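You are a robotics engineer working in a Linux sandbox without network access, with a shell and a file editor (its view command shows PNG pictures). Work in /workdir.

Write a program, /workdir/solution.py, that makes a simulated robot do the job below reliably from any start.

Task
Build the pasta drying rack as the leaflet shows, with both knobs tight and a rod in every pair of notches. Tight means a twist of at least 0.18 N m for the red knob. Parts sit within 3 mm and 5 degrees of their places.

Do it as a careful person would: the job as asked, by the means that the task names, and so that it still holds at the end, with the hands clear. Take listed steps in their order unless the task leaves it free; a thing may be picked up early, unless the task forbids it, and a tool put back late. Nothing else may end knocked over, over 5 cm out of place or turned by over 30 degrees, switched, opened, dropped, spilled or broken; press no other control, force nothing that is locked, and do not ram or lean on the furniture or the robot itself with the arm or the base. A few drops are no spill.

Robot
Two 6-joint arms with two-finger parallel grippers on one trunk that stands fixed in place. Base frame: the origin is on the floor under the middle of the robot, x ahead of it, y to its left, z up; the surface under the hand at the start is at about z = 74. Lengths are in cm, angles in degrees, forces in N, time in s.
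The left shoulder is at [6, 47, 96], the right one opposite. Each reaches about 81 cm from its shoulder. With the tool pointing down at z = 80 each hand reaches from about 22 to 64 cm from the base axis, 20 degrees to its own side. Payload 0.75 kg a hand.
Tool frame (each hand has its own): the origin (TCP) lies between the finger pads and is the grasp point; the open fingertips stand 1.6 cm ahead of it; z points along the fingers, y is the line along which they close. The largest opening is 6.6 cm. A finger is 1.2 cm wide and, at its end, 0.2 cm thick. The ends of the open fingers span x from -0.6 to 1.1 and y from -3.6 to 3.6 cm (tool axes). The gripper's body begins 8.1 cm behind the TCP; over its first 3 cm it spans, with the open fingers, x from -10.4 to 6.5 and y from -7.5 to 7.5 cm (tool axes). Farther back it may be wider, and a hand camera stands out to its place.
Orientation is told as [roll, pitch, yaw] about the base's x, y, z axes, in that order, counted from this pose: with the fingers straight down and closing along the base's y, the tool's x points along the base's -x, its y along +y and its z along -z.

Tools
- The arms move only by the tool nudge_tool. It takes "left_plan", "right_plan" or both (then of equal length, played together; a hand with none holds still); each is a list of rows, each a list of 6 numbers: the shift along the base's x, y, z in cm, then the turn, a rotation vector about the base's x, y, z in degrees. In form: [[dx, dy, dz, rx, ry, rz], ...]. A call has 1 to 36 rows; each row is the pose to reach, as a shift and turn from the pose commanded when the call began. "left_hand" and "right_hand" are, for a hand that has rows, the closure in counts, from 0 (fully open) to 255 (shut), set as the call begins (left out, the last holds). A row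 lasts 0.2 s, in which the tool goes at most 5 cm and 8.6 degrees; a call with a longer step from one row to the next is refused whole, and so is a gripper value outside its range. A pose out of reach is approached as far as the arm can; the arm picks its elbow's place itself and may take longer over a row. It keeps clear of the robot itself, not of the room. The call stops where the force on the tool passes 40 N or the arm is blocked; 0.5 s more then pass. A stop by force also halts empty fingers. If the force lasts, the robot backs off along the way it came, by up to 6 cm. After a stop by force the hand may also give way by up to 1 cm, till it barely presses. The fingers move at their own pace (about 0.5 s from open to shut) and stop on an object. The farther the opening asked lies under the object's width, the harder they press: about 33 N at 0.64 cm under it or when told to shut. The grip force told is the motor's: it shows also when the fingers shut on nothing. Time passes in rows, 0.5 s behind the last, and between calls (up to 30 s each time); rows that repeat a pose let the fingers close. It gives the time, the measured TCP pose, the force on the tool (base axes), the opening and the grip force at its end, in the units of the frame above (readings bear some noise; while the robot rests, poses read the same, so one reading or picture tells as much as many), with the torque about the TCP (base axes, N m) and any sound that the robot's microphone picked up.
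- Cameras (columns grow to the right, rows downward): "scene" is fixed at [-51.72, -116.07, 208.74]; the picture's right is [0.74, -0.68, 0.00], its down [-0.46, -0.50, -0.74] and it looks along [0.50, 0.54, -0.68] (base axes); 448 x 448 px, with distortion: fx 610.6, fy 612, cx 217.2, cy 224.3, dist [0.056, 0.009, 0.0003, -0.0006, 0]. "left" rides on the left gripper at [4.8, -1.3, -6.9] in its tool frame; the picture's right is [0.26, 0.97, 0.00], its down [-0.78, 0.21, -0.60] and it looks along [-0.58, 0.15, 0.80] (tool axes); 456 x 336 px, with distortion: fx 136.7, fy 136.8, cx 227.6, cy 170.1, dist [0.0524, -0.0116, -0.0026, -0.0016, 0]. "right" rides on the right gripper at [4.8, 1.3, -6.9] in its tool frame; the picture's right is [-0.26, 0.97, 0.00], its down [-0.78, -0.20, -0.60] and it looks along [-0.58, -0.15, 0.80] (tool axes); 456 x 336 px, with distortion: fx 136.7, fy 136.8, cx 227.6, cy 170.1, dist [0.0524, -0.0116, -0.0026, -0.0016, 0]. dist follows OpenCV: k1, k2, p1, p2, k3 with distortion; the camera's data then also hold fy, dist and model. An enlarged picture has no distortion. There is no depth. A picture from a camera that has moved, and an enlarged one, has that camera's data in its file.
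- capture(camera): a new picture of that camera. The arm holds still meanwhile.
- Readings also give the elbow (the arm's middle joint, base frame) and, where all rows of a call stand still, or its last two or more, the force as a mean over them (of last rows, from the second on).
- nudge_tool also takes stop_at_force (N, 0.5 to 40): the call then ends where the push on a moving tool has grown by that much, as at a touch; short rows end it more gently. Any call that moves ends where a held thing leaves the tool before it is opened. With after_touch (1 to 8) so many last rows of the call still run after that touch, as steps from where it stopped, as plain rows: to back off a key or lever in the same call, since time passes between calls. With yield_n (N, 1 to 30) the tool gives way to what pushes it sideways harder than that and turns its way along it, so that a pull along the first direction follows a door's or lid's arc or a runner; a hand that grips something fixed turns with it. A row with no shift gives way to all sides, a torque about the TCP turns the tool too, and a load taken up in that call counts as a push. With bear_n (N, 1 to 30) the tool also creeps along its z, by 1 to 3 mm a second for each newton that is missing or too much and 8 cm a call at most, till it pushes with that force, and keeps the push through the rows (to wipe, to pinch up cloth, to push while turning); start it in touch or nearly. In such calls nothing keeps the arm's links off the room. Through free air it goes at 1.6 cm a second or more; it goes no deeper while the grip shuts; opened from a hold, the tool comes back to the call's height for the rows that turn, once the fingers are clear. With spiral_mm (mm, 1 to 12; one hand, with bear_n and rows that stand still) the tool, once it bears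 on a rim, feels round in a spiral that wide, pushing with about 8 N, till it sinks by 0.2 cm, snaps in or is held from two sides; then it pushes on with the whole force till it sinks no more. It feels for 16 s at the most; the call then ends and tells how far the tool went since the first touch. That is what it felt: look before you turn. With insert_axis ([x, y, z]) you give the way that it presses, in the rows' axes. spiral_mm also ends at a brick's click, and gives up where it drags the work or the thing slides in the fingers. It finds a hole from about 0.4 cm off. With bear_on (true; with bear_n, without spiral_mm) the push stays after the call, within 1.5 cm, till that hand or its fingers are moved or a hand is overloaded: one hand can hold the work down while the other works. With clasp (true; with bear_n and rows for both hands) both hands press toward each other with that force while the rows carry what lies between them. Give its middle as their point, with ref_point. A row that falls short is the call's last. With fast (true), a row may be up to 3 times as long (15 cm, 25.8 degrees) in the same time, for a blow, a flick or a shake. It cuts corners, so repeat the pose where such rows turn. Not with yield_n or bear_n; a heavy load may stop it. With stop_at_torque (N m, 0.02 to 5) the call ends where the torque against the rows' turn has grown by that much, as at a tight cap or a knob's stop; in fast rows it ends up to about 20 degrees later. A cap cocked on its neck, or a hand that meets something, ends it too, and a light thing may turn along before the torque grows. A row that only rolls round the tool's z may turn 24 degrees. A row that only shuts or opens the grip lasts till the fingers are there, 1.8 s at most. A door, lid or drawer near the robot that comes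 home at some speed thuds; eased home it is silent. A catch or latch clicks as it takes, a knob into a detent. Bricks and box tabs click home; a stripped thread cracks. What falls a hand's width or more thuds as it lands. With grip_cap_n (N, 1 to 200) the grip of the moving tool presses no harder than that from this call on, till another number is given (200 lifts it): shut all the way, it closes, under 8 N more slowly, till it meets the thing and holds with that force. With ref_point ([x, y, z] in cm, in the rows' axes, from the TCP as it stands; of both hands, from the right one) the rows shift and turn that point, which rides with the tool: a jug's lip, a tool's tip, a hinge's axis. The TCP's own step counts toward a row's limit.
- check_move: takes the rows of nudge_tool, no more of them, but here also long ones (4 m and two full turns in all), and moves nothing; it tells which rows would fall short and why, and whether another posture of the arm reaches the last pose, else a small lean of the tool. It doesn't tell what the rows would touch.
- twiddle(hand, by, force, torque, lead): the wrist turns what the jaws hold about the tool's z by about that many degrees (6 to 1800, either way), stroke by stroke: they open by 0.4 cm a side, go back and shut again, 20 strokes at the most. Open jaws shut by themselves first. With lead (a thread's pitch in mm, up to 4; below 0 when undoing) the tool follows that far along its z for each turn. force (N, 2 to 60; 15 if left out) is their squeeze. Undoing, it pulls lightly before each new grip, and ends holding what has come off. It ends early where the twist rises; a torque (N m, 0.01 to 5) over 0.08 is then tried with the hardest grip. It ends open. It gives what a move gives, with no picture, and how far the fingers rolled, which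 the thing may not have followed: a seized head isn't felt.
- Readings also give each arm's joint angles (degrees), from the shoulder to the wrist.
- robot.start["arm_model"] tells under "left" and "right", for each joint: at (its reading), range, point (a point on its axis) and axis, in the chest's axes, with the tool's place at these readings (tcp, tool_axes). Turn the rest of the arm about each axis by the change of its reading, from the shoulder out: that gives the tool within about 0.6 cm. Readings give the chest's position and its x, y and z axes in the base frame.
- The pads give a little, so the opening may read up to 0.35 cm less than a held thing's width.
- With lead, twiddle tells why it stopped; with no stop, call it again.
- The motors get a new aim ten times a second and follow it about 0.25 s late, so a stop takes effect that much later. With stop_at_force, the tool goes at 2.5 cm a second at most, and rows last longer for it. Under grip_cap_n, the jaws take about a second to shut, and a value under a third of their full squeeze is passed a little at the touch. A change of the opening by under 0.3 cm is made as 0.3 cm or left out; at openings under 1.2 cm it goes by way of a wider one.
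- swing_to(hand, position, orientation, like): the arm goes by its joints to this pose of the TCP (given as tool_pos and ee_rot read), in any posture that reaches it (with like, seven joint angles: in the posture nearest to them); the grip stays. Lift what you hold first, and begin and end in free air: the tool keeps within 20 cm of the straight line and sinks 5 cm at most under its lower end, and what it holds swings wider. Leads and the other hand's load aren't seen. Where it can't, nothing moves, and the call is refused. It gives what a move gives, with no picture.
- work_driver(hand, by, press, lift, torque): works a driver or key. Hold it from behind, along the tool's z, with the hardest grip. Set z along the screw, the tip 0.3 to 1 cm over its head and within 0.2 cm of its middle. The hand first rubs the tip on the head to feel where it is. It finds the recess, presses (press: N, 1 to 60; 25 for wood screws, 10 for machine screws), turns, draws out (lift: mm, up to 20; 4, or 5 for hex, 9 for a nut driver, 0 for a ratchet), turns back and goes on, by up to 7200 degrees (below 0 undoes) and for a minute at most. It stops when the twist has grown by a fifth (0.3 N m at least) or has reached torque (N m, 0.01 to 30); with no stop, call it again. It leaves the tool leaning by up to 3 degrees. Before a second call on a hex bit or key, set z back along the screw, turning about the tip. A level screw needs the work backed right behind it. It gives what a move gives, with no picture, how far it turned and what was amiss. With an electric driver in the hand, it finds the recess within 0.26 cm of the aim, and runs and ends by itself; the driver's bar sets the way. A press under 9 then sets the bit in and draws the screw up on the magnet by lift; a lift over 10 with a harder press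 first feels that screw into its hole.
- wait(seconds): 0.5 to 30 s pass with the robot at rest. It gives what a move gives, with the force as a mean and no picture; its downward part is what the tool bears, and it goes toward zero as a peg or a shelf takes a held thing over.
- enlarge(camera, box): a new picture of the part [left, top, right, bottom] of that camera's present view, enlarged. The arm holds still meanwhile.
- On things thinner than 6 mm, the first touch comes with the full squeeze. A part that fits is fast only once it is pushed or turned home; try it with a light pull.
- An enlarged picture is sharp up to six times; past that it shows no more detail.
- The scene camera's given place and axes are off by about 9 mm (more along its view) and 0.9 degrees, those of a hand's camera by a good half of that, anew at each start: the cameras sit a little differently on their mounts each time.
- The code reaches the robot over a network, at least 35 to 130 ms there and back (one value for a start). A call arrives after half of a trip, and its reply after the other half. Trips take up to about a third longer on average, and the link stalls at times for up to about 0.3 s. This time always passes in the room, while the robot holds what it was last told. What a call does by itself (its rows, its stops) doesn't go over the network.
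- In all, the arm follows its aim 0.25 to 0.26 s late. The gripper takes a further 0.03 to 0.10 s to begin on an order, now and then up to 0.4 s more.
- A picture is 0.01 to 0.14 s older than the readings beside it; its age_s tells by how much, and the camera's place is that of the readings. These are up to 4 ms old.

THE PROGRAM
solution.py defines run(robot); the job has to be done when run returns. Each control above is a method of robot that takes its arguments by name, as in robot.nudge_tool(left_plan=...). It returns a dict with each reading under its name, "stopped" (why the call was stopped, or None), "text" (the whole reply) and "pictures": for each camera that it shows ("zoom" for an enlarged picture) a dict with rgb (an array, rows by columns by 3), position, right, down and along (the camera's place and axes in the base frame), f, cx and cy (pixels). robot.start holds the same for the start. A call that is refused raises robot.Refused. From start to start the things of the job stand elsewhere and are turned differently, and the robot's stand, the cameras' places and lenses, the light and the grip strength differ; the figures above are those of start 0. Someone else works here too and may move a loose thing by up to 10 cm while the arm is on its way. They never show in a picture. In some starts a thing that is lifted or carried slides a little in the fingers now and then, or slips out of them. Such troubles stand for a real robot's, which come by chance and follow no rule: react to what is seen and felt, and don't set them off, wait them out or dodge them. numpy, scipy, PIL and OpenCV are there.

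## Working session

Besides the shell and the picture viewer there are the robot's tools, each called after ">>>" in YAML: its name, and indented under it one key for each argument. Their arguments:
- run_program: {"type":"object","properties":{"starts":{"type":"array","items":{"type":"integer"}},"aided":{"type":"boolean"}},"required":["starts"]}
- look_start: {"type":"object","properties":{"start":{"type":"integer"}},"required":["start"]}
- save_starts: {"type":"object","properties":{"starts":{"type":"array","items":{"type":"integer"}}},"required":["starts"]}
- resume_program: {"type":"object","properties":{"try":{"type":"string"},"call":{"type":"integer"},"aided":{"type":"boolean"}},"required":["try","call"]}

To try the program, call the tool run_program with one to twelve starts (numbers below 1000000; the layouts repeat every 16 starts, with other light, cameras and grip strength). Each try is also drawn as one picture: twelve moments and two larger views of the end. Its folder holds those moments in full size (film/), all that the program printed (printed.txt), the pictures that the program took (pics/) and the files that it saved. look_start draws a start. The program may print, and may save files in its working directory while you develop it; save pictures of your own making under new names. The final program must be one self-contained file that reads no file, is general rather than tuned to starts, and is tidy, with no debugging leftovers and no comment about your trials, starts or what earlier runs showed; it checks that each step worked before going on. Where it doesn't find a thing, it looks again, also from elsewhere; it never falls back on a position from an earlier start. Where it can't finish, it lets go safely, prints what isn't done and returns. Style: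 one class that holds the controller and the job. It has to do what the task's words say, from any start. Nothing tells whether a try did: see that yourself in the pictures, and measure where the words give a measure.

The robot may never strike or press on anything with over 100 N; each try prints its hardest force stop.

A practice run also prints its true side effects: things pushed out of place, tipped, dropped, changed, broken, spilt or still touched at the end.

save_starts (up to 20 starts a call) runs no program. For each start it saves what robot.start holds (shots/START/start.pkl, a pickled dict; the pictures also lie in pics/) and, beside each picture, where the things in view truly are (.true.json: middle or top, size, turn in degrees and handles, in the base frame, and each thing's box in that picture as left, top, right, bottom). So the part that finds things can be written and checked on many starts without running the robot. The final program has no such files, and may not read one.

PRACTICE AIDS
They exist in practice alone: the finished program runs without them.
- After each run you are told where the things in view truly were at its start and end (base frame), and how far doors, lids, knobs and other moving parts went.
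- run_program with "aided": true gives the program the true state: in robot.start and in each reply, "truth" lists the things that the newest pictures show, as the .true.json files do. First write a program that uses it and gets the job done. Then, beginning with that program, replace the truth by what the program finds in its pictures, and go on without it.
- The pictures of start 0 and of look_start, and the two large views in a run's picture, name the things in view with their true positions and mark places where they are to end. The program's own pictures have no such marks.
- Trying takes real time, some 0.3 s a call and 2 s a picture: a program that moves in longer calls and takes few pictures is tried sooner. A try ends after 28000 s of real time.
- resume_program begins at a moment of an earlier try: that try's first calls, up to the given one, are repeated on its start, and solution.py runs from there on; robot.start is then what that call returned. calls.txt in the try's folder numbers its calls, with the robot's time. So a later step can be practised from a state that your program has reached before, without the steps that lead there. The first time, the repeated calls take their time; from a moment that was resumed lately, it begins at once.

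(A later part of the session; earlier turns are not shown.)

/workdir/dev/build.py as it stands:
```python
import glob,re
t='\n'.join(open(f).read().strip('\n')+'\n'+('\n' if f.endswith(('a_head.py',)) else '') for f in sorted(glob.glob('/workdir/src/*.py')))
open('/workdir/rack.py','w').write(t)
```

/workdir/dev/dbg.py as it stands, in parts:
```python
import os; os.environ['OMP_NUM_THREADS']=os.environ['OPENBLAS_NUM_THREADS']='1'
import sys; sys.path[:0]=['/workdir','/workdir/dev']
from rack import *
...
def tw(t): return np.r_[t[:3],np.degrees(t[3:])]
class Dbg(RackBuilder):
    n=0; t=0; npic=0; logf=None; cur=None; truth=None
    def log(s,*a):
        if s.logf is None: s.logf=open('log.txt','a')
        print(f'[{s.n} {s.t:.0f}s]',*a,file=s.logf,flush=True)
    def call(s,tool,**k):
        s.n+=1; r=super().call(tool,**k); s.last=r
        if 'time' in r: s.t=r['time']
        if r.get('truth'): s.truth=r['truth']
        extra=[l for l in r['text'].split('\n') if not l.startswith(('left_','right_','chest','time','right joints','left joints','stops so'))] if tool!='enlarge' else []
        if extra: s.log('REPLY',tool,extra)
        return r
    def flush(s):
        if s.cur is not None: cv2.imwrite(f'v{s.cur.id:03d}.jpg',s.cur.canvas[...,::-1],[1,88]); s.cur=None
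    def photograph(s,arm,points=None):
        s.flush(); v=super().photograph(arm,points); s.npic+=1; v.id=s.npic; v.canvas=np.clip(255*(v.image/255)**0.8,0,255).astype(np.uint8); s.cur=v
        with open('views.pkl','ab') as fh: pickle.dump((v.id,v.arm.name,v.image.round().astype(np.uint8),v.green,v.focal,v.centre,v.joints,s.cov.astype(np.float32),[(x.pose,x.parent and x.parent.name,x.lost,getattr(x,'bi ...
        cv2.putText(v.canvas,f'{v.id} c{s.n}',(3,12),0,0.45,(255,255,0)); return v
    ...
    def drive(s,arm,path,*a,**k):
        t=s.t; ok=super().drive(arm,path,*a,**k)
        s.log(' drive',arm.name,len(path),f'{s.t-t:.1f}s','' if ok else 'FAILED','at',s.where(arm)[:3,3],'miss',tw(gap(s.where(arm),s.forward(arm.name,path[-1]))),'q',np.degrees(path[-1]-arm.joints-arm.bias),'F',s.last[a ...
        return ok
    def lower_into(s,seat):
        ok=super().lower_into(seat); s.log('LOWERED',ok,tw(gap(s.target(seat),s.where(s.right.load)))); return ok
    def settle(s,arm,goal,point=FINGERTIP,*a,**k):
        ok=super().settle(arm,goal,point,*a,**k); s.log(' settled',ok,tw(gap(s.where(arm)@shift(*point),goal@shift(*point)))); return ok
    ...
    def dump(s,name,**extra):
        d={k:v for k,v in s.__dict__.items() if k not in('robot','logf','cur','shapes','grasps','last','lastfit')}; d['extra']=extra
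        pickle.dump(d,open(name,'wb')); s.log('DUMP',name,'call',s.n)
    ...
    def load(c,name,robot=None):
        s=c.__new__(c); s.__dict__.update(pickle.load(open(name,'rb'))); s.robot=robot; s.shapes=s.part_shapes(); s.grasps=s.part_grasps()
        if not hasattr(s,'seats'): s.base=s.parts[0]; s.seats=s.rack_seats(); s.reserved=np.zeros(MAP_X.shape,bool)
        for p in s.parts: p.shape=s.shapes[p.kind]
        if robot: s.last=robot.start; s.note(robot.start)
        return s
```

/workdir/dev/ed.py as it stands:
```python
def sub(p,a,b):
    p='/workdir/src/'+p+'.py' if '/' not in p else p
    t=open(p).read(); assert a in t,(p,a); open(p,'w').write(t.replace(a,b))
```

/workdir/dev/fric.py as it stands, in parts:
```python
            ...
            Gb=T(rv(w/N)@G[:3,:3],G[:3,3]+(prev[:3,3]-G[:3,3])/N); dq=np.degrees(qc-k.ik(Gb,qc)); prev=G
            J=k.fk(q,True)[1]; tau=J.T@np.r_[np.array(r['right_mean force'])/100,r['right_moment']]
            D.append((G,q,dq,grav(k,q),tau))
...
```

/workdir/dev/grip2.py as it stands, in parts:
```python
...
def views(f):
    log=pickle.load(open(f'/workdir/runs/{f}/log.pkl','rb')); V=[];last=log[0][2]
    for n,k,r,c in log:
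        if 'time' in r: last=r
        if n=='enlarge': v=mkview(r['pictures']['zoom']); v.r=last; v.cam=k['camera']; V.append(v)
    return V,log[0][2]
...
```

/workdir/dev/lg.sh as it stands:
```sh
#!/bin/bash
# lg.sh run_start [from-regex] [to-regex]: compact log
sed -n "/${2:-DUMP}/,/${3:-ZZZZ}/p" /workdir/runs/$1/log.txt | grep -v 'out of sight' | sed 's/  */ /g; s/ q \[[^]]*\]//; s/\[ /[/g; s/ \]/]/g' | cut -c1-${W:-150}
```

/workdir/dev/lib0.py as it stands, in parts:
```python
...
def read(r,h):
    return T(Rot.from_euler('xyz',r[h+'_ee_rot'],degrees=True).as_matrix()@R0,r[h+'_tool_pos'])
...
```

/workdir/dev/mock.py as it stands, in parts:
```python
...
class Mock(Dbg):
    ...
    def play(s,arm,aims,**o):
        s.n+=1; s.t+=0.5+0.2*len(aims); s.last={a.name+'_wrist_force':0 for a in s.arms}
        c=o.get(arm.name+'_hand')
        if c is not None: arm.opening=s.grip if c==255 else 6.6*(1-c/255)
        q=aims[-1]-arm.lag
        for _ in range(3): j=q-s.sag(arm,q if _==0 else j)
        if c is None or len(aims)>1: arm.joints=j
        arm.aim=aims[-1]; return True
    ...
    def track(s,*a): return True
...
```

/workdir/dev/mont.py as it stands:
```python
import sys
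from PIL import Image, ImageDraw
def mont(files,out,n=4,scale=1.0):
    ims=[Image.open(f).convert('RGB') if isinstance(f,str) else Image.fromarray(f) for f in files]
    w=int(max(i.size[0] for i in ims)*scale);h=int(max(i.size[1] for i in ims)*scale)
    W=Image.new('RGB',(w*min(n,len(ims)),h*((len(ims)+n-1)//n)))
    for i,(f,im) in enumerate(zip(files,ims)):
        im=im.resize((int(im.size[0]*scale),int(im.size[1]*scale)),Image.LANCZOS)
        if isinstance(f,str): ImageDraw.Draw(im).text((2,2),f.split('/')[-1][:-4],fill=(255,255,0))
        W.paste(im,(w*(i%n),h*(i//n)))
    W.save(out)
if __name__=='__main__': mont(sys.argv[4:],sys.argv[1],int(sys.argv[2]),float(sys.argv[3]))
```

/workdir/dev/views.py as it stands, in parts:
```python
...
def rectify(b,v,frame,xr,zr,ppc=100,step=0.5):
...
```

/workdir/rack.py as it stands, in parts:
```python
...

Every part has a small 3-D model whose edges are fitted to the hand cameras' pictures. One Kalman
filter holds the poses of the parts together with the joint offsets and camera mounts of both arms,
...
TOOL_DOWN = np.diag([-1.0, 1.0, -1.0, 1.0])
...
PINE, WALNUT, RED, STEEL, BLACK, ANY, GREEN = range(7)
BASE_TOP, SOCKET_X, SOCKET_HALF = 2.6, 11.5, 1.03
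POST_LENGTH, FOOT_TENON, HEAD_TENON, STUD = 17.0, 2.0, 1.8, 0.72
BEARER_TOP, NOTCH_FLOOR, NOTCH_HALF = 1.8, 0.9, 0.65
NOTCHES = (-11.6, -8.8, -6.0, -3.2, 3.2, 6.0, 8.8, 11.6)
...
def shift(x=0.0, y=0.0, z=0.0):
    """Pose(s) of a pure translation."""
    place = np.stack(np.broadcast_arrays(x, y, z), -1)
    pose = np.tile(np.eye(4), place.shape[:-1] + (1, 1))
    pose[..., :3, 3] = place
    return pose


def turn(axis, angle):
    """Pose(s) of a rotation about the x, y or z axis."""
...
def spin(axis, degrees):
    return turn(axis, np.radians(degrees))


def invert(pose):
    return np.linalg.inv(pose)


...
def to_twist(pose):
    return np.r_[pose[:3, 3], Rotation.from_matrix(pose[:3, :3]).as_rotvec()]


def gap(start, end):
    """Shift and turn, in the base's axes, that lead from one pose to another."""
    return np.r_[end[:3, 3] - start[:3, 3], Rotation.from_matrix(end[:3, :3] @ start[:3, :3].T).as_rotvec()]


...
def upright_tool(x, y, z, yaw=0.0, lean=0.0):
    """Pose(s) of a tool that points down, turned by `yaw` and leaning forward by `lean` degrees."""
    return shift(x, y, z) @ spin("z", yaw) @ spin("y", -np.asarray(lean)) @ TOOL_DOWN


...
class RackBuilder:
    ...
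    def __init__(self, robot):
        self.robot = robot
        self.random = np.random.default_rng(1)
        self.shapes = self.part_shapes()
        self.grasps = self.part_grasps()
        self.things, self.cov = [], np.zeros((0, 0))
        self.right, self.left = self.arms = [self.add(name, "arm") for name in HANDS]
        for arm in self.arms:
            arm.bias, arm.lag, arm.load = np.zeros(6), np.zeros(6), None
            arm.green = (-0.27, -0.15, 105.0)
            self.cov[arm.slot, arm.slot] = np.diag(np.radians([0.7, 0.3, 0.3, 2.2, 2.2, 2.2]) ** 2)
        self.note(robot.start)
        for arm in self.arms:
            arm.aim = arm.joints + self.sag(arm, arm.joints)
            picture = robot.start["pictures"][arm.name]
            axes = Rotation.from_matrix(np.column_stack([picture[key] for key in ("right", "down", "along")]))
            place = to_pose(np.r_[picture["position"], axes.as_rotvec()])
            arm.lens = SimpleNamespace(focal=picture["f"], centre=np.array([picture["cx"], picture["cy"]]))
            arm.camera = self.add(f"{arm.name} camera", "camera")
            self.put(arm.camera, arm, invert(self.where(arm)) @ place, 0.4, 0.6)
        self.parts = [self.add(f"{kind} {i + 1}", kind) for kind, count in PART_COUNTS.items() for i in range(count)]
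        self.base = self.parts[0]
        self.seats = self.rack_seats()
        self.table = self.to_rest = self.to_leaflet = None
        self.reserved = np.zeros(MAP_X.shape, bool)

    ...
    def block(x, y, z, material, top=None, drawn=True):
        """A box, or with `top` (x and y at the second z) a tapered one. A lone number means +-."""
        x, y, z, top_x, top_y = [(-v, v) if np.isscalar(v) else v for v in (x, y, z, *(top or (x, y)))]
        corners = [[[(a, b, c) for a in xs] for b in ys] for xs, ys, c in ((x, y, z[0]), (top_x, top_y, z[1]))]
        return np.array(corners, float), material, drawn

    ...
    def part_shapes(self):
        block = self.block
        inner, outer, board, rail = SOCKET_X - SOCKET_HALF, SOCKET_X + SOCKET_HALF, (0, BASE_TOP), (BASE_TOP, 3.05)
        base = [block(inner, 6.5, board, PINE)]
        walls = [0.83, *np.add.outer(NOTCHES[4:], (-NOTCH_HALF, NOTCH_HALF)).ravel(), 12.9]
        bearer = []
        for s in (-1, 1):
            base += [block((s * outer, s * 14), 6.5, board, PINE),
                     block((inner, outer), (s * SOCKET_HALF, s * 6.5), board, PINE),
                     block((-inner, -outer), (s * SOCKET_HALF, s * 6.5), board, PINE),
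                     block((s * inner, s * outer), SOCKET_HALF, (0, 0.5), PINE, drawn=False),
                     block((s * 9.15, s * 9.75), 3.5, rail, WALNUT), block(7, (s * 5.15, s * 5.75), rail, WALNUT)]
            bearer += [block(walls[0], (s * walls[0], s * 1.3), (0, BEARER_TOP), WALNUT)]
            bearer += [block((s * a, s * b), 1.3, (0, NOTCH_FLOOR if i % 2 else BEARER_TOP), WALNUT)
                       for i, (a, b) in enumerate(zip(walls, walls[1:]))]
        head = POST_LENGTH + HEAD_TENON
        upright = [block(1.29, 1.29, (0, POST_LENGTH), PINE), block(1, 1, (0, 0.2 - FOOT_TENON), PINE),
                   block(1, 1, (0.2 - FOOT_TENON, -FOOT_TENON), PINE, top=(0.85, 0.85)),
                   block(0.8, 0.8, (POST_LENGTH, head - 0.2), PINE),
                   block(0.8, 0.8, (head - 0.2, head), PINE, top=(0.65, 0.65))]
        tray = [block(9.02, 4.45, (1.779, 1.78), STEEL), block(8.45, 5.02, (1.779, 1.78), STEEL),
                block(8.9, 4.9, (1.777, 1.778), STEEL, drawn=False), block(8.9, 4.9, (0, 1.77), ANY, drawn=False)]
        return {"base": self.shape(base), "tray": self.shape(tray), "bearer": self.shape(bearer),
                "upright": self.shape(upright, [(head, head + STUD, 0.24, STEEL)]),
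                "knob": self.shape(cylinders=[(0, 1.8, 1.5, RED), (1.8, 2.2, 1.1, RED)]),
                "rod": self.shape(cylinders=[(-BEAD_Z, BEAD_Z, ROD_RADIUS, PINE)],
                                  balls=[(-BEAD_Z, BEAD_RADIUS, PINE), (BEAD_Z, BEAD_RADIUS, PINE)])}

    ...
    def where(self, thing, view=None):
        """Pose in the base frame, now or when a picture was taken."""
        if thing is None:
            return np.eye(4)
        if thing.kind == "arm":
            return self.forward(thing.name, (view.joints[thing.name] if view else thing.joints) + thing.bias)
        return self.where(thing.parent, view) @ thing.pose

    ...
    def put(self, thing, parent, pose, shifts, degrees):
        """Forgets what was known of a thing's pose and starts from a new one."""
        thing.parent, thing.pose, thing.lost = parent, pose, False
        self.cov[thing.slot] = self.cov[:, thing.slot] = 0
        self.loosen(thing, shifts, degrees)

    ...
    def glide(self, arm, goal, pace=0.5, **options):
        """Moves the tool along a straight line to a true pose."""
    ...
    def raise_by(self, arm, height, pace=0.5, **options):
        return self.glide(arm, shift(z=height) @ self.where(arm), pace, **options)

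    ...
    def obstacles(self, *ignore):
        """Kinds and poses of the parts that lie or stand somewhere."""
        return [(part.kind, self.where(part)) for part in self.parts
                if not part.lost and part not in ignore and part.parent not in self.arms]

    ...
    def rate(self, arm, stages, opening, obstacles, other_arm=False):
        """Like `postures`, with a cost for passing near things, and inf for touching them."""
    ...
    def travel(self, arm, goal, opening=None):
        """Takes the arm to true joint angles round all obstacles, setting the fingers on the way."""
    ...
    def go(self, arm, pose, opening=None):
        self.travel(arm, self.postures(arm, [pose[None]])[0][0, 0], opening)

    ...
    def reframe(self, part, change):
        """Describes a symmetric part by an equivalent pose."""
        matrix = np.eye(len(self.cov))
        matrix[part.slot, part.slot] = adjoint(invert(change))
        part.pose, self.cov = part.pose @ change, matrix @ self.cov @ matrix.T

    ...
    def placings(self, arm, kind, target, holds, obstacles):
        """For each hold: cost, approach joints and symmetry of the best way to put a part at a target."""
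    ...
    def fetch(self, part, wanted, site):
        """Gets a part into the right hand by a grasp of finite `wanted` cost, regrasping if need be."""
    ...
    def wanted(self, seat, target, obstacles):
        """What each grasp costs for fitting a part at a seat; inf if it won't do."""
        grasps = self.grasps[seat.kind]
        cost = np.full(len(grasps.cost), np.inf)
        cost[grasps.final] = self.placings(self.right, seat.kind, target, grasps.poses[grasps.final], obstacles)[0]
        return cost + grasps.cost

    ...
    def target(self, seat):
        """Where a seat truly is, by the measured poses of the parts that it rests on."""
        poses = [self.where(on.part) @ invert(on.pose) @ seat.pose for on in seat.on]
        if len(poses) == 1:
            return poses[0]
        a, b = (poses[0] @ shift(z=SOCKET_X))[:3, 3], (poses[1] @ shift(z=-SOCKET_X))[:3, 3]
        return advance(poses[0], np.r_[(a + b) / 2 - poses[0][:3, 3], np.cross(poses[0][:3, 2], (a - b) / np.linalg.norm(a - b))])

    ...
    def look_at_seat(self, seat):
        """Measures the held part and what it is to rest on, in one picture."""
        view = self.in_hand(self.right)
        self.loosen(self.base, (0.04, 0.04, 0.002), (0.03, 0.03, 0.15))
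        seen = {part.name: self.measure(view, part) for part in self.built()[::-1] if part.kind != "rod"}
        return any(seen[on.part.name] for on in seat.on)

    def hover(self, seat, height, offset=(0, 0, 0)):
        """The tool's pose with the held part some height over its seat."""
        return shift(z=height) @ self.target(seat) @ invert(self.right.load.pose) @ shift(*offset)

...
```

View /tmp/m.png

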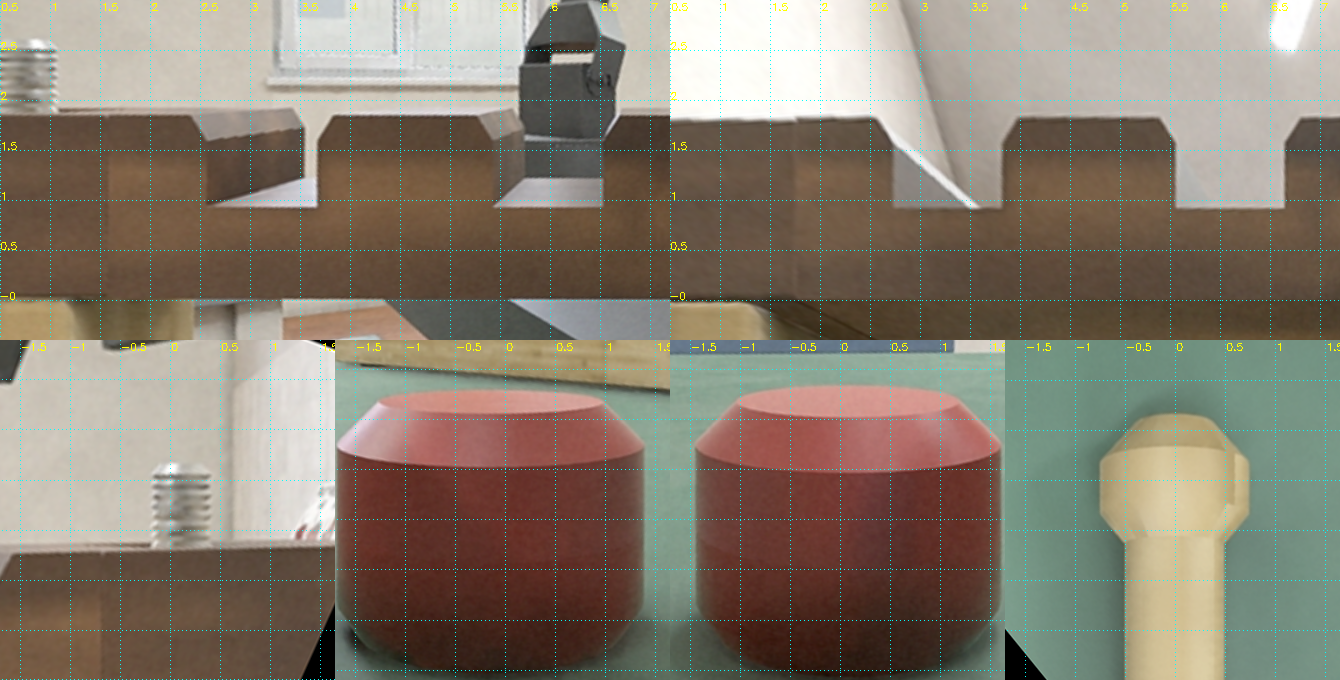

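```bash
cd /workdir
python3 - <<'E'
import sys; sys.path.insert(0,'dev')
from ed import sub
sub('a_head','POST_LENGTH, FOOT_TENON, HEAD_TENON, STUD = 17.0, 2.0, 1.8, 0.72','POST_LENGTH, FOOT_TENON, HEAD_TENON, STUD = 17.0, 2.0, 1.8, 0.85')
sub('a_head','1.8, 0.9, 0.65','1.8, 0.9, 0.55')
sub('b_models',"""            bearer += [block((s * a, s * b), 1.3, (0, NOTCH_FLOOR if i % 2 else BEARER_TOP), WALNUT)
                       for i, (a, b) in enumerate(zip(walls, walls[1:]))]
""","""            bearer += [block((s * walls[0], s * walls[-1]), 1.3, (0, NOTCH_FLOOR), WALNUT)]
            for a, b in s * np.reshape(walls, (-1, 2)):
                ridge = (a + 0.15 * s * (abs(a) > 1), b - 0.15 * s * (abs(b) < 12))
                bearer += [block((a, b), 1.3, (NOTCH_FLOOR, 1.55), WALNUT),
                           block((a, b), 1.3, (1.55, BEARER_TOP), WALNUT, top=(ridge, 1.3))]
""")
sub('b_models','(head, head + STUD, 0.24, STEEL)','(head, head + STUD, 0.29, STEEL)')
sub('b_models','[(0, 1.8, 1.5, RED), (1.8, 2.2, 1.1, RED)]','[(0, 1.74, 1.51, RED), (2.18, 2.2, 1.1, RED)]')
sub('/workdir/dev/dbg.py',"    def lower_into(s,seat):","""    def play(s,arm,aims,**k):
        a0=arm.aim; ok=super().play(arm,aims,**k)
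        if not ok: s.log('PLAYFAIL from',np.degrees(a0),'at',np.degrees(arm.joints),'\\n',np.degrees(np.array(aims)).round(0))
        return ok
    def lower_into(s,seat):""")
E
python3 dev/build.py
cat > solution.py <<'E'
import sys; sys.path.insert(0,'/workdir/dev')
from dbg import *
def scene(b,name,p):
    c=b.robot.start['pictures'].get('scene') or b.call('capture',camera='scene')['pictures']['scene']
    d=p-np.array(c['position']); z=d@c['along']; u=c['cx']+c['f']*(d@c['right'])/z; v=c['cy']+c['f']*(d@c['down'])/z
    im=b.call('enlarge',camera='scene',box=[int(u-37),int(v-25),int(u+38),int(v+50)])['pictures']['zoom']['rgb']; cv2.imwrite(f's_{name}.png',im[...,::-1])
def run(robot):
    b=Dbg.load('/workdir/runs/013_start15/f05.pkl',robot)
    try:
        for a in b.arms: a.aim=a.aim-a.trim
        seat=b.seats[5]; arm=b.right; part=[p for p in b.parts if p.kind=='knob'][1]
        b.fetch(part,b.wanted(seat,b.target(seat),b.obstacles(part)),b.where(b.base))
        cost, joints, symmetry = b.placings(arm, seat.kind, b.target(seat), invert(part.pose)[None], b.obstacles())
        b.reframe(part, invert(symmetry[0])); b.travel(arm,joints[0])
        b.log('hold',tw(to_twist(part.pose@TOOL_DOWN)))
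        b.glide(arm,b.hover(seat,2.0,(-2.5,0,0))); b.look_at_seat(seat)
        tip=part.pose[:3,3]
        for last in (0,1):
            b.settle(arm,b.hover(seat,1.4),tip,(0.07,0.07,0.3),1,2+2*last)
            if not last: b.look_at_seat(seat)
        b.dump('hover.pkl')
        def st(t): b.log(t,tw(gap(b.target(seat),b.where(part))),'F',b.last['right_wrist_force'],'M',b.last['right_moment'],'q',np.degrees(arm.joints),'o',arm.opening)
        b.glide(arm,b.hover(seat,0.5),0.2,free=False); st('down')
        b.look_at_seat(seat); st('looked'); P=b.target(seat)[:3,3]; scene(b,0,P)
        for i,by in enumerate((180,360,1080,1800,1800)):
            r=b.call('twiddle',hand='right',by=by,force=15,torque=0.25,lead=1.0); st('twiddled')
            if i==0: b.put(part,seat.on[0].part,shift(z=POST_LENGTH+1.8+0.7),0.1,1); arm.load=None
            v=b.photograph(arm); b.track(v,part,(0.02,0.02,0.2),0.2); b.track(v,b.seats[3].part,0.05,0.3); b.track(v,b.base,(0.1,0.1,0.01),(0.03,0.03,1)); st('seen'); b.log('tool',tw(to_twist(b.where(arm)@TOOL_DOWN))); scene(b,i+1,P)
            if r['stopped']: break
        b.dump('e.pkl')
    except Exception: b.log(traceback.format_exc()); print('EXC')
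    b.flush()
E
```

```text
(no output)
```

>>> resume_program:
  try: "013_start15"
  call: 202

```text
start 15: the program ran to its end; ended at 270 s after 17 calls; force stops 0; side effects: rack knob1 is still touched; picture: runs/015_start15/film.png
truly, at the start (base frame, cm): rack base middle [47.7, -10.3, 75.5], turned -49.0 degrees; flour tray middle [46.6, -49.5, 74.9], turned -147.0 degrees; square upright middle [38.4, -29.8, 75.3], turned -86.0 degrees; notched bearer middle [25.7, -4.0, 74.9], turned -87.0 degrees; square upright middle [39.1, -36.0, 75.3], turned -87.0 degrees; notched bearer middle [30.8, -11.0, 74.9], turned -90.0 degrees; drying rod middle [45.3, 46.9, 74.7], turned 148.0 degrees; drying rod middle [41.2, 29.3, 75.6], turned 8.0 degrees; drying rod middle [41.7, 26.1, 75.6], turned 8.0 degrees; drying rod middle [42.1, 23.0, 75.6], turned 8.0 degrees; drying rod middle [42.6, 19.8, 75.6], turned 8.0 degrees; drying rod middle [43.1, 16.6, 75.6], turned 8.0 degrees; drying rod middle [43.5, 13.5, 75.6], turned 8.0 degrees; drying rod middle [44.0, 10.3, 75.6], turned 8.0 degrees; red knob middle [28.0, -43.9, 75.1], turned 127.0 degrees; red knob middle [29.4, -51.7, 75.1], turned 135.0 degrees
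truly, at the end (base frame, cm): rack base middle [42.4, -15.6, 75.5], turned -62.0 degrees; flour tray middle [42.4, -15.6, 77.5], turned 119.0 degrees; square upright middle [37.0, -5.4, 85.4], turned -61.0 degrees; notched bearer middle [47.9, -25.7, 94.5], turned -152.0 degrees; square upright middle [47.9, -25.7, 85.4], turned -62.0 degrees; notched bearer middle [37.0, -5.4, 94.5], turned -151.0 degrees; drying rod middle [45.3, 46.9, 74.7], turned 148.0 degrees; drying rod middle [41.2, 29.3, 75.6], turned 8.0 degrees; drying rod middle [41.7, 26.1, 75.6], turned 8.0 degrees; drying rod middle [42.1, 23.0, 75.6], turned 8.0 degrees; drying rod middle [42.6, 19.8, 75.6], turned 8.0 degrees; drying rod middle [43.1, 16.6, 75.6], turned 8.0 degrees; drying rod middle [43.5, 13.5, 75.6], turned 8.0 degrees; drying rod middle [44.0, 10.3, 75.6], turned 8.0 degrees; red knob middle [28.0, -43.9, 75.1], turned 127.0 degrees; red knob middle [36.9, -5.3, 97.3], turned -166.0 degrees
EXC
```

```bash
cd /workdir; W=190 dev/lg.sh 015_start15 'GRASP' | grep -v -E 'tray|base 1|upright 2'
```

```text
[202 250s] GRASP right knob 2 11
[203 253s] drive right 33 3.5s at [29.42 -51.78 82.14] miss [-0.09 -0.19 -0.18 0.03 0.31 -0.35] F [5.6, -0.5, -2.2] o 4.96
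[203 253s] settled True [-0.09 -0.19 -0.17 0.03 0.31 -0.35]
[204 253s] v 59 knob 2 OK q=0.77/0.50 n=61 d [-0.03 -0. -0.03 -0.05 -0.09 -0.]
[205 254s] drive right 2 1.4s at [29.2 -52.12 79.41] miss [0.1 0.15 0.05 -0.02 -0.34 0.14] F [1.4, 1.0, 3.3] o 4.96
[205 254s] settled True [0.11 0.15 0.05 -0.02 -0.34 0.14]
[206 254s] v 60 knob 2 OK q=0.75/0.50 n=70 d [0.01 -0.03 -0.02 -0.07 -0.09 -0.]
[207 256s] drive right 3 1.4s at [29.24 -52. 75.82] miss [0.05 0. 0.14 -0.39 -0.26 0.13] F [1.9, 0.4, 3.1] o 4.96
[207 256s] settled True [0.06 -0.01 0.14 -0.39 -0.26 0.13]
[208 257s] gripped 2.86
[209 258s] drive right 5 1.5s at [29.47 -52.04 81.95] miss [-0.2 0.04 -0.21 0.44 0.35 0.05] F [-0.3, -0.8, -6.8] o 2.86
[210 258s] v 61 knob 2 OK q=0.75/0.50 n=68 d [0.08 -0.12 -0.12 -1.66 -0.8 -0.01]
[211 263s] drive right 43 4.4s at [36.47 -5.38 101.17] miss [0.22 -0.25 -0.04 -0.1 -0.08 -0.33] F [-7.4, -10.0, -4.6] o 2.86
[211 263s] hold [-0.1 -0.05 1.77 1.7 -0.21 -89.98]
[212 264s] drive right 3 1.2s at [38.96 -4.5 99.03] miss [-0.09 0.1 0.04 -0.11 0.02 0.1] F [-8.9, -10.9, -3.5] o 2.86
[213 264s] v 62 knob 2 OK q=0.71/0.50 n=65 d [-0. -0.03 -0.04 -0.45 -0.04 0.]
[213 264s] v 62 bearer 1 OK q=0.87/0.59 n=127 d [-0.04 0.04 0.1 -0.01 0.48 0.03]
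[213 264s] v 62 upright 1 OK q=0.88/0.50 n=27 d [-0. 0.01 0. 0.02 0.01 0.01]
[214 266s] drive right 2 2.2s at [36.83 -5.67 98.23] miss [-0.08 0.01 0.3 0.17 0.05 -0.19] F [10.0, 11.8, 1.8] o 2.86
[215 267s] drive right 1 0.8s at [36.77 -5.77 98.49] miss [-0.01 0.12 0.03 0.32 -0.04 0.42] F [1.1, 1.0, -4.6] o 2.86
[215 267s] settled False [-0.01 0.13 0.03 0.32 -0.04 0.42]
[216 267s] v 63 knob 2 OK q=0.70/0.50 n=64 d [0. -0.04 -0.07 -0.26 -0.16 -0.01]
[216 267s] v 63 bearer 1 OK q=0.87/0.57 n=109 d [-0.01 -0.01 -0.01 -0.01 0.2 0.05]
[216 267s] v 63 upright 1 OK q=0.87/0.50 n=45 d [0. -0.01 -0. 0.02 0. 0.01]
[217 268s] drive right 1 1.4s at [36.77 -5.61 98.76] miss [-0.02 -0.04 -0.23 -0.24 0.09 -0.17] F [-4.4, -6.0, -0.9] o 2.86
[217 268s] settled True [-0.02 -0.05 -0.23 -0.24 0.09 -0.17]
[217 268s] DUMP hover.pkl call 217
[218 270s] drive right 1 1.1s at [36.8 -5.45 97.96] miss [-0.05 -0.2 -0.33 -0.48 0.28 0.19] F [6.7, 6.7, 12.6] o 2.86
[218 270s] down [0.06 0.21 0.83 0.48 -0.28 -0.19] F [6.7, 6.7, 12.6] M [-0.23, 0.03, -0.03] o 2.86
[219 270s] v 64 knob 2 OK q=0.74/0.50 n=63 d [-0.01 -0.03 -0.03 -0.43 0.05 -0.]
[219 270s] v 64 bearer 1 OK q=0.87/0.51 n=36 d [-0.1 -0.03 -0.01 0.03 -0.03 -0.]
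[219 270s] v 64 upright 1 OK q=0.87/0.50 n=36 d [-0.01 0.05 0. 0.03 0. -0.04]
[219 270s] Traceback (most recent call last):
 File "solution.py", line 24, in run
 b.look_at_seat(seat); st('looked'); P=b.target(seat)[:3,3]; scene(b,0,P)
 ~~^^^^^^^^^^
 File "solution.py", line 22, in st
 def st(t): b.log(t,tw(gap(b.target(seat),b.where(part))),'F',b.last['right_wrist_force'],'M',b.last['right_moment'],'q',np.degrees(arm.joints),'o',arm.opening)
 ~~~~~~^^^^^^^^^^^^^^^^^^^^^
KeyError: 'right_wrist_force'
```

```bash
cd /workdir; python3 - <<'E'
import sys; sys.path.insert(0,'dev')
from ed import sub
sub('/workdir/dev/dbg.py',"r=super().call(tool,**k); s.last=r","r=super().call(tool,**k); s.last=r if 'time' in r else s.last")
sub('/workdir/dev/dbg.py',"n=0; t=0;","last=None; n=0; t=0;")
t=open('solution.py').read()
a=t.index("        for a in b.arms: a.aim"); c=t.index("        def st(t)")
t=t[:a]+"        seat=b.seats[5]; arm=b.right; part=arm.load\n"+t[c:]
t=t.replace("013_start15/f05.pkl","015_start15/hover.pkl")
open('solution.py','w').write(t)
E
tail -3 runs/015_start15/calls.txt
```

```text
217 268.4 s nudge_tool
218 269.5 s nudge_tool
219 269.6 s enlarge
```

>>> resume_program:
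  try: "015_start15"
  call: 217

```text
start 15: the program ran to its end; ended at 308 s after 8 calls; force stops 0; side effects: none; picture: runs/016_start15/film.png
truly, at the start (base frame, cm): rack base middle [47.7, -10.3, 75.5], turned -49.0 degrees; flour tray middle [46.6, -49.5, 74.9], turned -147.0 degrees; square upright middle [38.4, -29.8, 75.3], turned -86.0 degrees; notched bearer middle [25.7, -4.0, 74.9], turned -87.0 degrees; square upright middle [39.1, -36.0, 75.3], turned -87.0 degrees; notched bearer middle [30.8, -11.0, 74.9], turned -90.0 degrees; drying rod middle [45.3, 46.9, 74.7], turned 148.0 degrees; drying rod middle [41.2, 29.3, 75.6], turned 8.0 degrees; drying rod middle [41.7, 26.1, 75.6], turned 8.0 degrees; drying rod middle [42.1, 23.0, 75.6], turned 8.0 degrees; drying rod middle [42.6, 19.8, 75.6], turned 8.0 degrees; drying rod middle [43.1, 16.6, 75.6], turned 8.0 degrees; drying rod middle [43.5, 13.5, 75.6], turned 8.0 degrees; drying rod middle [44.0, 10.3, 75.6], turned 8.0 degrees; red knob middle [28.0, -43.9, 75.1], turned 127.0 degrees; red knob middle [29.4, -51.7, 75.1], turned 135.0 degrees
truly, at the end (base frame, cm): rack base middle [42.4, -15.6, 75.5], turned -62.0 degrees; flour tray middle [42.4, -15.6, 77.5], turned 119.0 degrees; square upright middle [36.9, -5.5, 85.4], turned -62.0 degrees; notched bearer middle [47.9, -25.7, 94.5], turned -152.0 degrees; square upright middle [47.9, -25.7, 85.4], turned -62.0 degrees; notched bearer middle [36.9, -5.4, 94.5], turned -152.0 degrees; drying rod middle [45.3, 46.9, 74.7], turned 148.0 degrees; drying rod middle [41.2, 29.3, 75.6], turned 8.0 degrees; drying rod middle [41.7, 26.1, 75.6], turned 8.0 degrees; drying rod middle [42.1, 23.0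, 75.6], turned 8.0 degrees; drying rod middle [42.6, 19.8, 75.6], turned 8.0 degrees; drying rod middle [43.1, 16.6, 75.6], turned 8.0 degrees; drying rod middle [43.5, 13.5, 75.6], turned 8.0 degrees; drying rod middle [44.0, 10.3, 75.6], turned 8.0 degrees; red knob middle [28.0, -43.9, 75.1], turned 127.0 degrees; red knob middle [37.2, -4.7, 97.0], turned 55.0 degrees
```

```bash
cd /workdir; W=250 dev/lg.sh 016_start15 'drive' | grep -v -E 'tray|upright 2';  python3 dev/mont.py /tmp/m.png 4 0.75 runs/016_start15/s_*.png runs/016_start15/v*.jpg
```

```text
[218 270s] drive right 1 1.2s at [36.79 -5.45 97.95] miss [-0.04 -0.2 -0.32 -0.45 0.26 0.18] F [5.8, 7.3, 13.0] o 2.86
[218 270s] down [0.05 0.21 0.82 0.45 -0.26 -0.18] F [5.8, 7.3, 13.0] M [-0.24, 0.06, 0.05] o 2.86
[219 270s] v 64 knob 2 OK q=0.72/0.50 n=64 d [-0.01 -0.03 -0.03 -0.42 0.03 -0.]
[219 270s] v 64 bearer 1 OK q=0.87/0.51 n=37 d [-0.09 -0.03 -0.02 0.03 -0.07 0.]
[219 270s] v 64 upright 1 OK q=0.87/0.50 n=36 d [-0.01 0.06 0. 0.03 0.01 -0.05]
[219 270s] v 64 base 1 OK q=0.87/0.52 n=116 d [-0.04 0.01 -0.01 0.05 0.04 0.05]
[219 270s] looked [0.01 0.19 0.85 0.64 -0.49 -0.1] F [5.8, 7.3, 13.0] M [-0.24, 0.06, 0.05] o 2.86
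[220 270s] REPLY capture ['taken']
[222 307s] REPLY twiddle ['stopped: the force on the tool changed by as much as was asked; the commanded pose is now the measured one', 'fingers rolled: 130.0', 'strokes: 2']
[222 307s] twiddled [-0.03 -0.03 5.49 -3.19 -0.57 -91.65] F [-3.3, -4.4, -4.5] M [0.2, -0.1, -0.04] o 6.58
[223 307s] v 65 knob 2 OK q=0.72/0.36 n=63 d [0.38 -0.53 -0.25 -2.34 3.95 -0.19]
[223 307s] v 65 bearer 1 OK q=0.83/0.55 n=100 d [0.13 0.04 0.03 -0.01 0.29 -1.12]
[223 307s] v 65 base 1 OK q=0.81/0.51 n=135 d [-0.03 0.02 -0.04 0.02 -0.09 0.1]
[223 307s] seen [0.28 0.59 0.45 -2.6 -4.55 -0.42] F [-3.3, -4.4, -4.5] M [0.2, -0.1, -0.04] o 6.58
[223 307s] tool [36.87 -5.49 102.6 -1.52 1.39 -62.56]
[224 307s] REPLY capture ['taken']
[225 307s] DUMP e.pkl call 225
```

View /tmp/m.png

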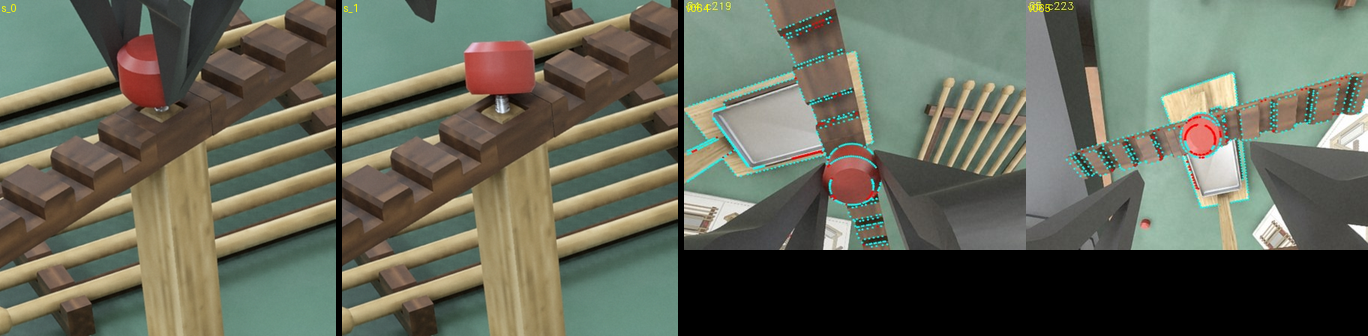

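```bash
cd /workdir; cat >> dev/dbg.py <<'E'
    def scene_shot(s,name,p,half=37):
        if not hasattr(s,'scam'): s.scam={k:v for k,v in s.call('capture',camera='scene')['pictures']['scene'].items() if k!='rgb'}
        c=s.scam; d=p-np.array(c['position']); z=d@c['along']; u=c['cx']+c['f']*(d@c['right'])/z; v=c['cy']+c['f']*(d@c['down'])/z
        im=s.call('enlarge',camera='scene',box=[int(u-half),int(v-half),int(u+half),int(v+half)])['pictures']['zoom']['rgb']; cv2.imwrite(f's_{name}.png',im[...,::-1])
    def st(s,t,seat,part): s.log(t,tw(gap(s.target(seat),s.where(part))),'F',s.last['right_wrist_force'],'M',s.last['right_moment'],'q6',round(np.degrees(s.right.joints[5]),1),'o',s.right.opening)
E
cat > solution.py <<'E'
import sys; sys.path.insert(0,'/workdir/dev')
from dbg import *
def run(robot):
    b=Dbg.load('/workdir/runs/015_start15/hover.pkl',robot)
    try:
        seat=b.seats[5]; arm=b.right; part=arm.load
        b.raise_by(arm,5)
        b.go(arm,upright_tool(40,-8,118,70,100))
        K=b.where(part); p=K[:3,3]
        for i,(yaw,lean) in enumerate(((-90,90),(-70,90))):
            # camera of left hand looks at the underside
            best=None
            R=b.random
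            yaws,leans,rolls,d=R.uniform((-130,50,-180,5),(-30,120,180,9),(3000,4)).T
            poses=upright_tool(*p,yaws,leans)@spin('z',rolls)@shift(-3,0,-d)
            j,c=b.rate(b.left,[poses,poses],6.6,b.obstacles(),True)
            cam=(poses@b.left.camera.pose)[:,:3,3]-p; cosang=-(cam@K[:3,2])/np.linalg.norm(cam,axis=1)
            c=c+20*np.abs(np.arccos(cosang)-0.45*i)+d/2
            b.travel(b.left,j[0,c.argmin()],6.6)
            v=b.photograph(b.left); b.track(v,part,0.05,0.3)
            v=b.photograph(b.left,p+1.8*np.array([(x,y,z) for x in(-1,1) for y in(-1,1) for z in(-1,1)])); cv2.imwrite(f'c_{i}.png',v.canvas[...,::-1])
        b.dump('e.pkl')
    except Exception: b.log(traceback.format_exc()); print('EXC')
    b.flush()
E
```

```text
(no output)
```

>>> resume_program:
  try: "015_start15"
  call: 217

```text
start 15: the program ran to its end; ended at 283 s after 9 calls; force stops 0; side effects: rack knob1 is still touched; picture: runs/017_start15/film.png
truly, at the start (base frame, cm): rack base middle [47.7, -10.3, 75.5], turned -49.0 degrees; flour tray middle [46.6, -49.5, 74.9], turned -147.0 degrees; square upright middle [38.4, -29.8, 75.3], turned -86.0 degrees; notched bearer middle [25.7, -4.0, 74.9], turned -87.0 degrees; square upright middle [39.1, -36.0, 75.3], turned -87.0 degrees; notched bearer middle [30.8, -11.0, 74.9], turned -90.0 degrees; drying rod middle [45.3, 46.9, 74.7], turned 148.0 degrees; drying rod middle [41.2, 29.3, 75.6], turned 8.0 degrees; drying rod middle [41.7, 26.1, 75.6], turned 8.0 degrees; drying rod middle [42.1, 23.0, 75.6], turned 8.0 degrees; drying rod middle [42.6, 19.8, 75.6], turned 8.0 degrees; drying rod middle [43.1, 16.6, 75.6], turned 8.0 degrees; drying rod middle [43.5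, 13.5, 75.6], turned 8.0 degrees; drying rod middle [44.0, 10.3, 75.6], turned 8.0 degrees; red knob middle [28.0, -43.9, 75.1], turned 127.0 degrees; red knob middle [29.4, -51.7, 75.1], turned 135.0 degrees
truly, at the end (base frame, cm): rack base middle [42.4, -15.6, 75.5], turned -62.0 degrees; flour tray middle [42.4, -15.6, 77.5], turned 119.0 degrees; square upright middle [36.9, -5.4, 85.4], turned -61.0 degrees; notched bearer middle [47.9, -25.7, 94.5], turned -152.0 degrees; square upright middle [47.9, -25.7, 85.4], turned -62.0 degrees; notched bearer middle [37.0, -5.4, 94.5], turned -151.0 degrees; drying rod middle [45.3, 46.9, 74.7], turned 148.0 degrees; drying rod middle [41.2, 29.3, 75.6], turned 8.0 degrees; drying rod middle [41.7, 26.1, 75.6], turned 8.0 degrees; drying rod middle [42.1, 23.0, 75.6], turned 8.0 degrees; drying rod middle [42.6, 19.8, 75.6], turned 8.0 degrees; drying rod middle [43.1, 16.6, 75.6], turned 8.0 degrees; drying rod middle [43.5, 13.5, 75.6], turned 8.0 degrees; drying rod middle [44.0, 10.3, 75.6], turned 8.0 degrees; red knob middle [28.0, -43.9, 75.1], turned 127.0 degrees; red knob middle [40.1, -7.2, 118.9], turned 126.0 degrees
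```

```bash
cd /workdir; W=200 dev/lg.sh 017_start15 'drive' | head -40;  python3 dev/mont.py /tmp/m.png 2 1 runs/017_start15/c_*.png
```

```text
[218 270s] drive right 4 1.6s at [36.66 -5.46 103.74] miss [0.09 -0.14 0.03 -0. 0.08 0.33] F [-8.4, -10.5, -4.9] o 2.86
[219 273s] REPLY nudge_tool ["right hand out of reach, approached as far as the arm can: row 13 (row 13: the arm can't take that pose from this posture; short by 1.1 cm and 5.0 degrees)"]
[219 273s] PLAYFAIL from [52.43 36.19 38.23 3.68 104.53 23.45] at [41.11 11.72 88.63 -22.8 1.7 25.3] 
 [[51. 33. 43. 0. 96. 25.]
 [50. 31. 47. -4. 88. 26.]
 [50. 29. 51. -8. 79. 27.]
 [49. 27. 55. -11. 71. 28.]
 [48. 25. 59. -16. 62. 29.]
 [47. 22. 64. -20. 53. 30.]
 [46. 20. 68. -24. 43. 32.]
 [45. 18. 73. -28. 34. 33.]
 [44. 16. 77. -32. 24. 34.]
 [43. 13. 82. -34. 15. 36.]
 [42. 11. 87. -35. 5. 37.]
 [41. 9. 91. -35. -5. 38.]
 [39. 6. 96. -35. -14. 40.]
 [38. 4. 101. -37. -24. 41.]
 [37. 2. 105. -40. -34. 42.]
 [36. -0. 110. -45. -43. 43.]
 [36. -1. 111. -46. -46. 44.]]
[219 273s] drive right 36 3.2s FAILED at [51.68 -6.48 114.29] miss [-11.68 -1.52 3.71 18.27 -13.61 28.72] F [5.9, 8.4, 1.2] o 2.86
[220 275s] drive right 13 2.1s at [39.94 -8.1 118.81] miss [0.06 0.1 -0.81 -0.54 0.18 -0.08] F [6.0, 5.2, -0.6] o 2.86
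[221 279s] drive left 31 4.1s at [43.71 -1.01 116.96] miss [-0.08 -0.25 -0.18 -0.26 0.68 -0.33] F [-9.2, 5.6, -2.4] o 6.61
[222 279s] v 64 knob 2 OK q=0.67/0.48 n=33 d [-0.04 0.24 0.1 0.1 -0.13 -0.15]
[224 282s] drive left 10 3.0s at [40.45 -0.43 119.] miss [-0.02 0.05 0.14 0.39 -0.29 -0.49] F [6.2, -4.3, 1.3] o 6.61
[225 282s] v 66 knob 2 OK q=0.86/0.50 n=41 d [0.08 0.05 -0.12 -0.14 -0.11 -0.03]
[226 282s] DUMP e.pkl call 226
```

View /tmp/m.png

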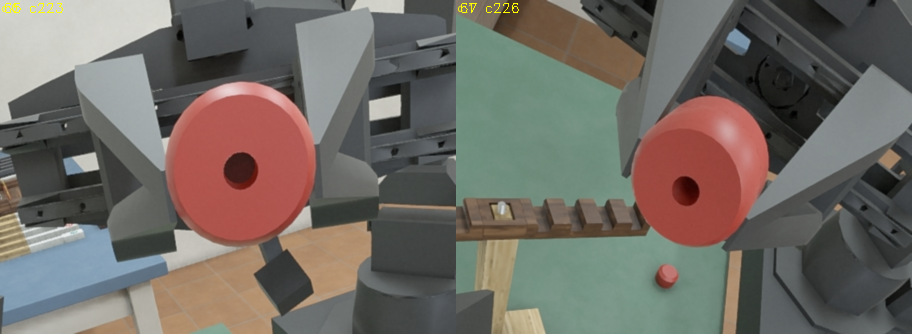

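```bash
cd /workdir; cat > solution.py <<'E'
import sys; sys.path.insert(0,'/workdir/dev')
from dbg import *
def run(robot):
    b=Dbg.load('/workdir/runs/015_start15/hover.pkl',robot)
    try:
        seat=b.seats[5]; arm=b.right; part=arm.load; P=b.target(seat)[:3,3]
        # wind the wrist back
        q=arm.joints+arm.bias; q[5]=np.radians(-150); d=q[5]-(arm.joints+arm.bias)[5]
        b.drive(arm,[q]); b.reframe(part,turn('z',d))
        b.st('wound',seat,part); b.look_at_seat(seat)
        tip=part.pose[:3,3]
        b.settle(arm,b.hover(seat,1.15),tip,(0.05,0.05,0.12),1,6); b.look_at_seat(seat); b.settle(arm,b.hover(seat,1.1),tip,(0.05,0.05,0.12),1,6)
        b.st('hover',seat,part); b.scene_shot(0,P); b.dump('hover.pkl')
        h=gap(b.target(seat),b.where(part))[2]
        for i in range(6):
            h-=0.15; b.glide(arm,b.hover(seat,h),0.2,free=False); b.st(f'down {h:.2f}',seat,part)
            if gap(b.target(seat),b.where(part))[2]>h+0.25: break
        b.scene_shot(1,P)
        for i in range(6):
            b.play(arm,[arm.aim+np.radians([0,0,0,0,0,a]) for a in (16,33,50)]); b.st('turn',seat,part)
        b.scene_shot(2,P)
        b.dump('e.pkl')
    except Exception: b.log(traceback.format_exc()); print('EXC')
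    b.flush()
E
```

```text
(no output)
```

>>> resume_program:
  try: "015_start15"
  call: 217

```text
start 15: the program ran to its end; ended at 296 s after 21 calls; force stops 0; side effects: rack knob1 is still touched; picture: runs/018_start15/film.png
truly, at the start (base frame, cm): rack base middle [47.7, -10.3, 75.5], turned -49.0 degrees; flour tray middle [46.6, -49.5, 74.9], turned -147.0 degrees; square upright middle [38.4, -29.8, 75.3], turned -86.0 degrees; notched bearer middle [25.7, -4.0, 74.9], turned -87.0 degrees; square upright middle [39.1, -36.0, 75.3], turned -87.0 degrees; notched bearer middle [30.8, -11.0, 74.9], turned -90.0 degrees; drying rod middle [45.3, 46.9, 74.7], turned 148.0 degrees; drying rod middle [41.2, 29.3, 75.6], turned 8.0 degrees; drying rod middle [41.7, 26.1, 75.6], turned 8.0 degrees; drying rod middle [42.1, 23.0, 75.6], turned 8.0 degrees; drying rod middle [42.6, 19.8, 75.6], turned 8.0 degrees; drying rod middle [43.1, 16.6, 75.6], turned 8.0 degrees; drying rod middle [43.5, 13.5, 75.6], turned 8.0 degrees; drying rod middle [44.0, 10.3, 75.6], turned 8.0 degrees; red knob middle [28.0, -43.9, 75.1], turned 127.0 degrees; red knob middle [29.4, -51.7, 75.1], turned 135.0 degrees
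truly, at the end (base frame, cm): rack base middle [42.4, -15.6, 75.5], turned -62.0 degrees; flour tray middle [42.4, -15.6, 77.5], turned 119.0 degrees; square upright middle [37.1, -5.4, 85.4], turned -62.0 degrees; notched bearer middle [47.9, -25.7, 94.5], turned -152.0 degrees; square upright middle [47.9, -25.7, 85.4], turned -62.0 degrees; notched bearer middle [37.3, -5.3, 94.5], turned -152.0 degrees; drying rod middle [45.3, 46.9, 74.7], turned 148.0 degrees; drying rod middle [41.2, 29.3, 75.6], turned 8.0 degrees; drying rod middle [41.7, 26.1, 75.6], turned 8.0 degrees; drying rod middle [42.1, 23.0, 75.6], turned 8.0 degrees; drying rod middle [42.6, 19.8, 75.6], turned 8.0 degrees; drying rod middle [43.1, 16.6, 75.6], turned 8.0 degrees; drying rod middle [43.5, 13.5, 75.6], turned 8.0 degrees; drying rod middle [44.0, 10.3, 75.6], turned 8.0 degrees; red knob middle [28.0, -43.9, 75.1], turned 127.0 degrees; red knob middle [36.9, -5.1, 97.3], turned 68.0 degrees
```

```bash
cd /workdir; W=200 dev/lg.sh 018_start15 'drive' | grep -v -E 'drive|tray|base 1|upright 2';  python3 dev/mont.py /tmp/m.png 3 1 runs/018_start15/s_*.png
```

```text
[218 274s] wound [-0.13 0.2 1.4 0.18 2.73 0.23] F [-0.5, -0.4, -0.1] M [0.11, -0.05, 0.03] q6 -151.0 o 2.86
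[219 274s] v 64 knob 2 OK q=0.72/0.47 n=65 d [0. 0.02 -0.02 0.37 0.12 -0.01]
[219 274s] v 64 bearer 1 OK q=0.83/0.53 n=70 d [0.11 -0.02 -0.03 -0.09 0.19 0.04]
[223 278s] settled True [-0.01 -0. 0.09 0.14 0.07 -0.25]
[224 278s] v 65 knob 2 OK q=0.76/0.49 n=64 d [0.01 0.01 -0.02 0.1 -0.06 -0.]
[224 278s] v 65 bearer 1 OK q=0.81/0.51 n=68 d [0.03 -0.05 0.02 -0.06 0.1 -0.04]
[224 278s] settled True [-0.04 0.03 0.04 0.13 -0.05 -0.28]
[224 278s] hover [0.04 -0.03 1.06 -0.13 0.05 0.28] F [7.7, 10.5, 1.0] M [-0.09, 0.16, 0.01] q6 -150.3 o 2.86
[225 278s] REPLY capture ['taken']
[226 278s] DUMP hover.pkl call 226
[227 280s] down 0.91 [0.1 0.07 0.83 0.26 -0.23 -0.28] F [8.3, 11.1, 2.8] M [-0.15, 0.08, 0.02] q6 -149.7 o 2.86
[228 281s] down 0.76 [0.01 0.09 0.8 0.19 -0.18 0.02] F [4.2, 4.7, 7.8] M [-0.1, 0.0, 0.0] q6 -149.9 o 2.86
[229 282s] down 0.61 [0.01 0.11 0.79 0.22 -0.21 0.13] F [0.5, 0.3, 7.0] M [-0.18, 0.12, 0.01] q6 -150.0 o 2.86
[230 282s] down 0.46 [0.06 0.18 0.83 0.48 -0.38 -0.27] F [4.6, 5.2, 12.2] M [-0.23, 0.13, 0.0] q6 -149.6 o 2.86
[232 285s] turn [0.21 0.25 0.85 2.47 0.07 -49.83] F [1.5, 3.2, 10.1] M [0.0, -0.02, 0.01] q6 -100.1 o 2.86
[233 287s] turn [0.33 0.26 0.86 4.22 0.71 -99.95] F [1.7, 2.1, 8.7] M [0.09, -0.1, 0.01] q6 -50.0 o 2.86
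[234 290s] turn [0.4 0.19 0.85 5.79 1.41 -149.93] F [-0.3, 0.2, 7.6] M [0.1, -0.18, 0.0] q6 0.0 o 2.86
[235 292s] turn [0.38 0.07 0.84 -5.68 -1.73 159.97] F [4.9, 6.8, 12.0] M [-0.23, -0.04, 0.01] q6 49.9 o 2.86
[236 294s] turn [0.18 0.09 0.83 -3.48 -1.42 110.05] F [1.0, 0.0, 7.9] M [0.02, -0.15, 0.03] q6 100.0 o 2.86
[237 296s] turn [0.05 0.1 0.82 -1.5 -0.9 59.97] F [-3.2, -4.6, 4.6] M [0.1, -0.03, 0.0] q6 150.1 o 2.86
[238 296s] DUMP e.pkl call 238
```

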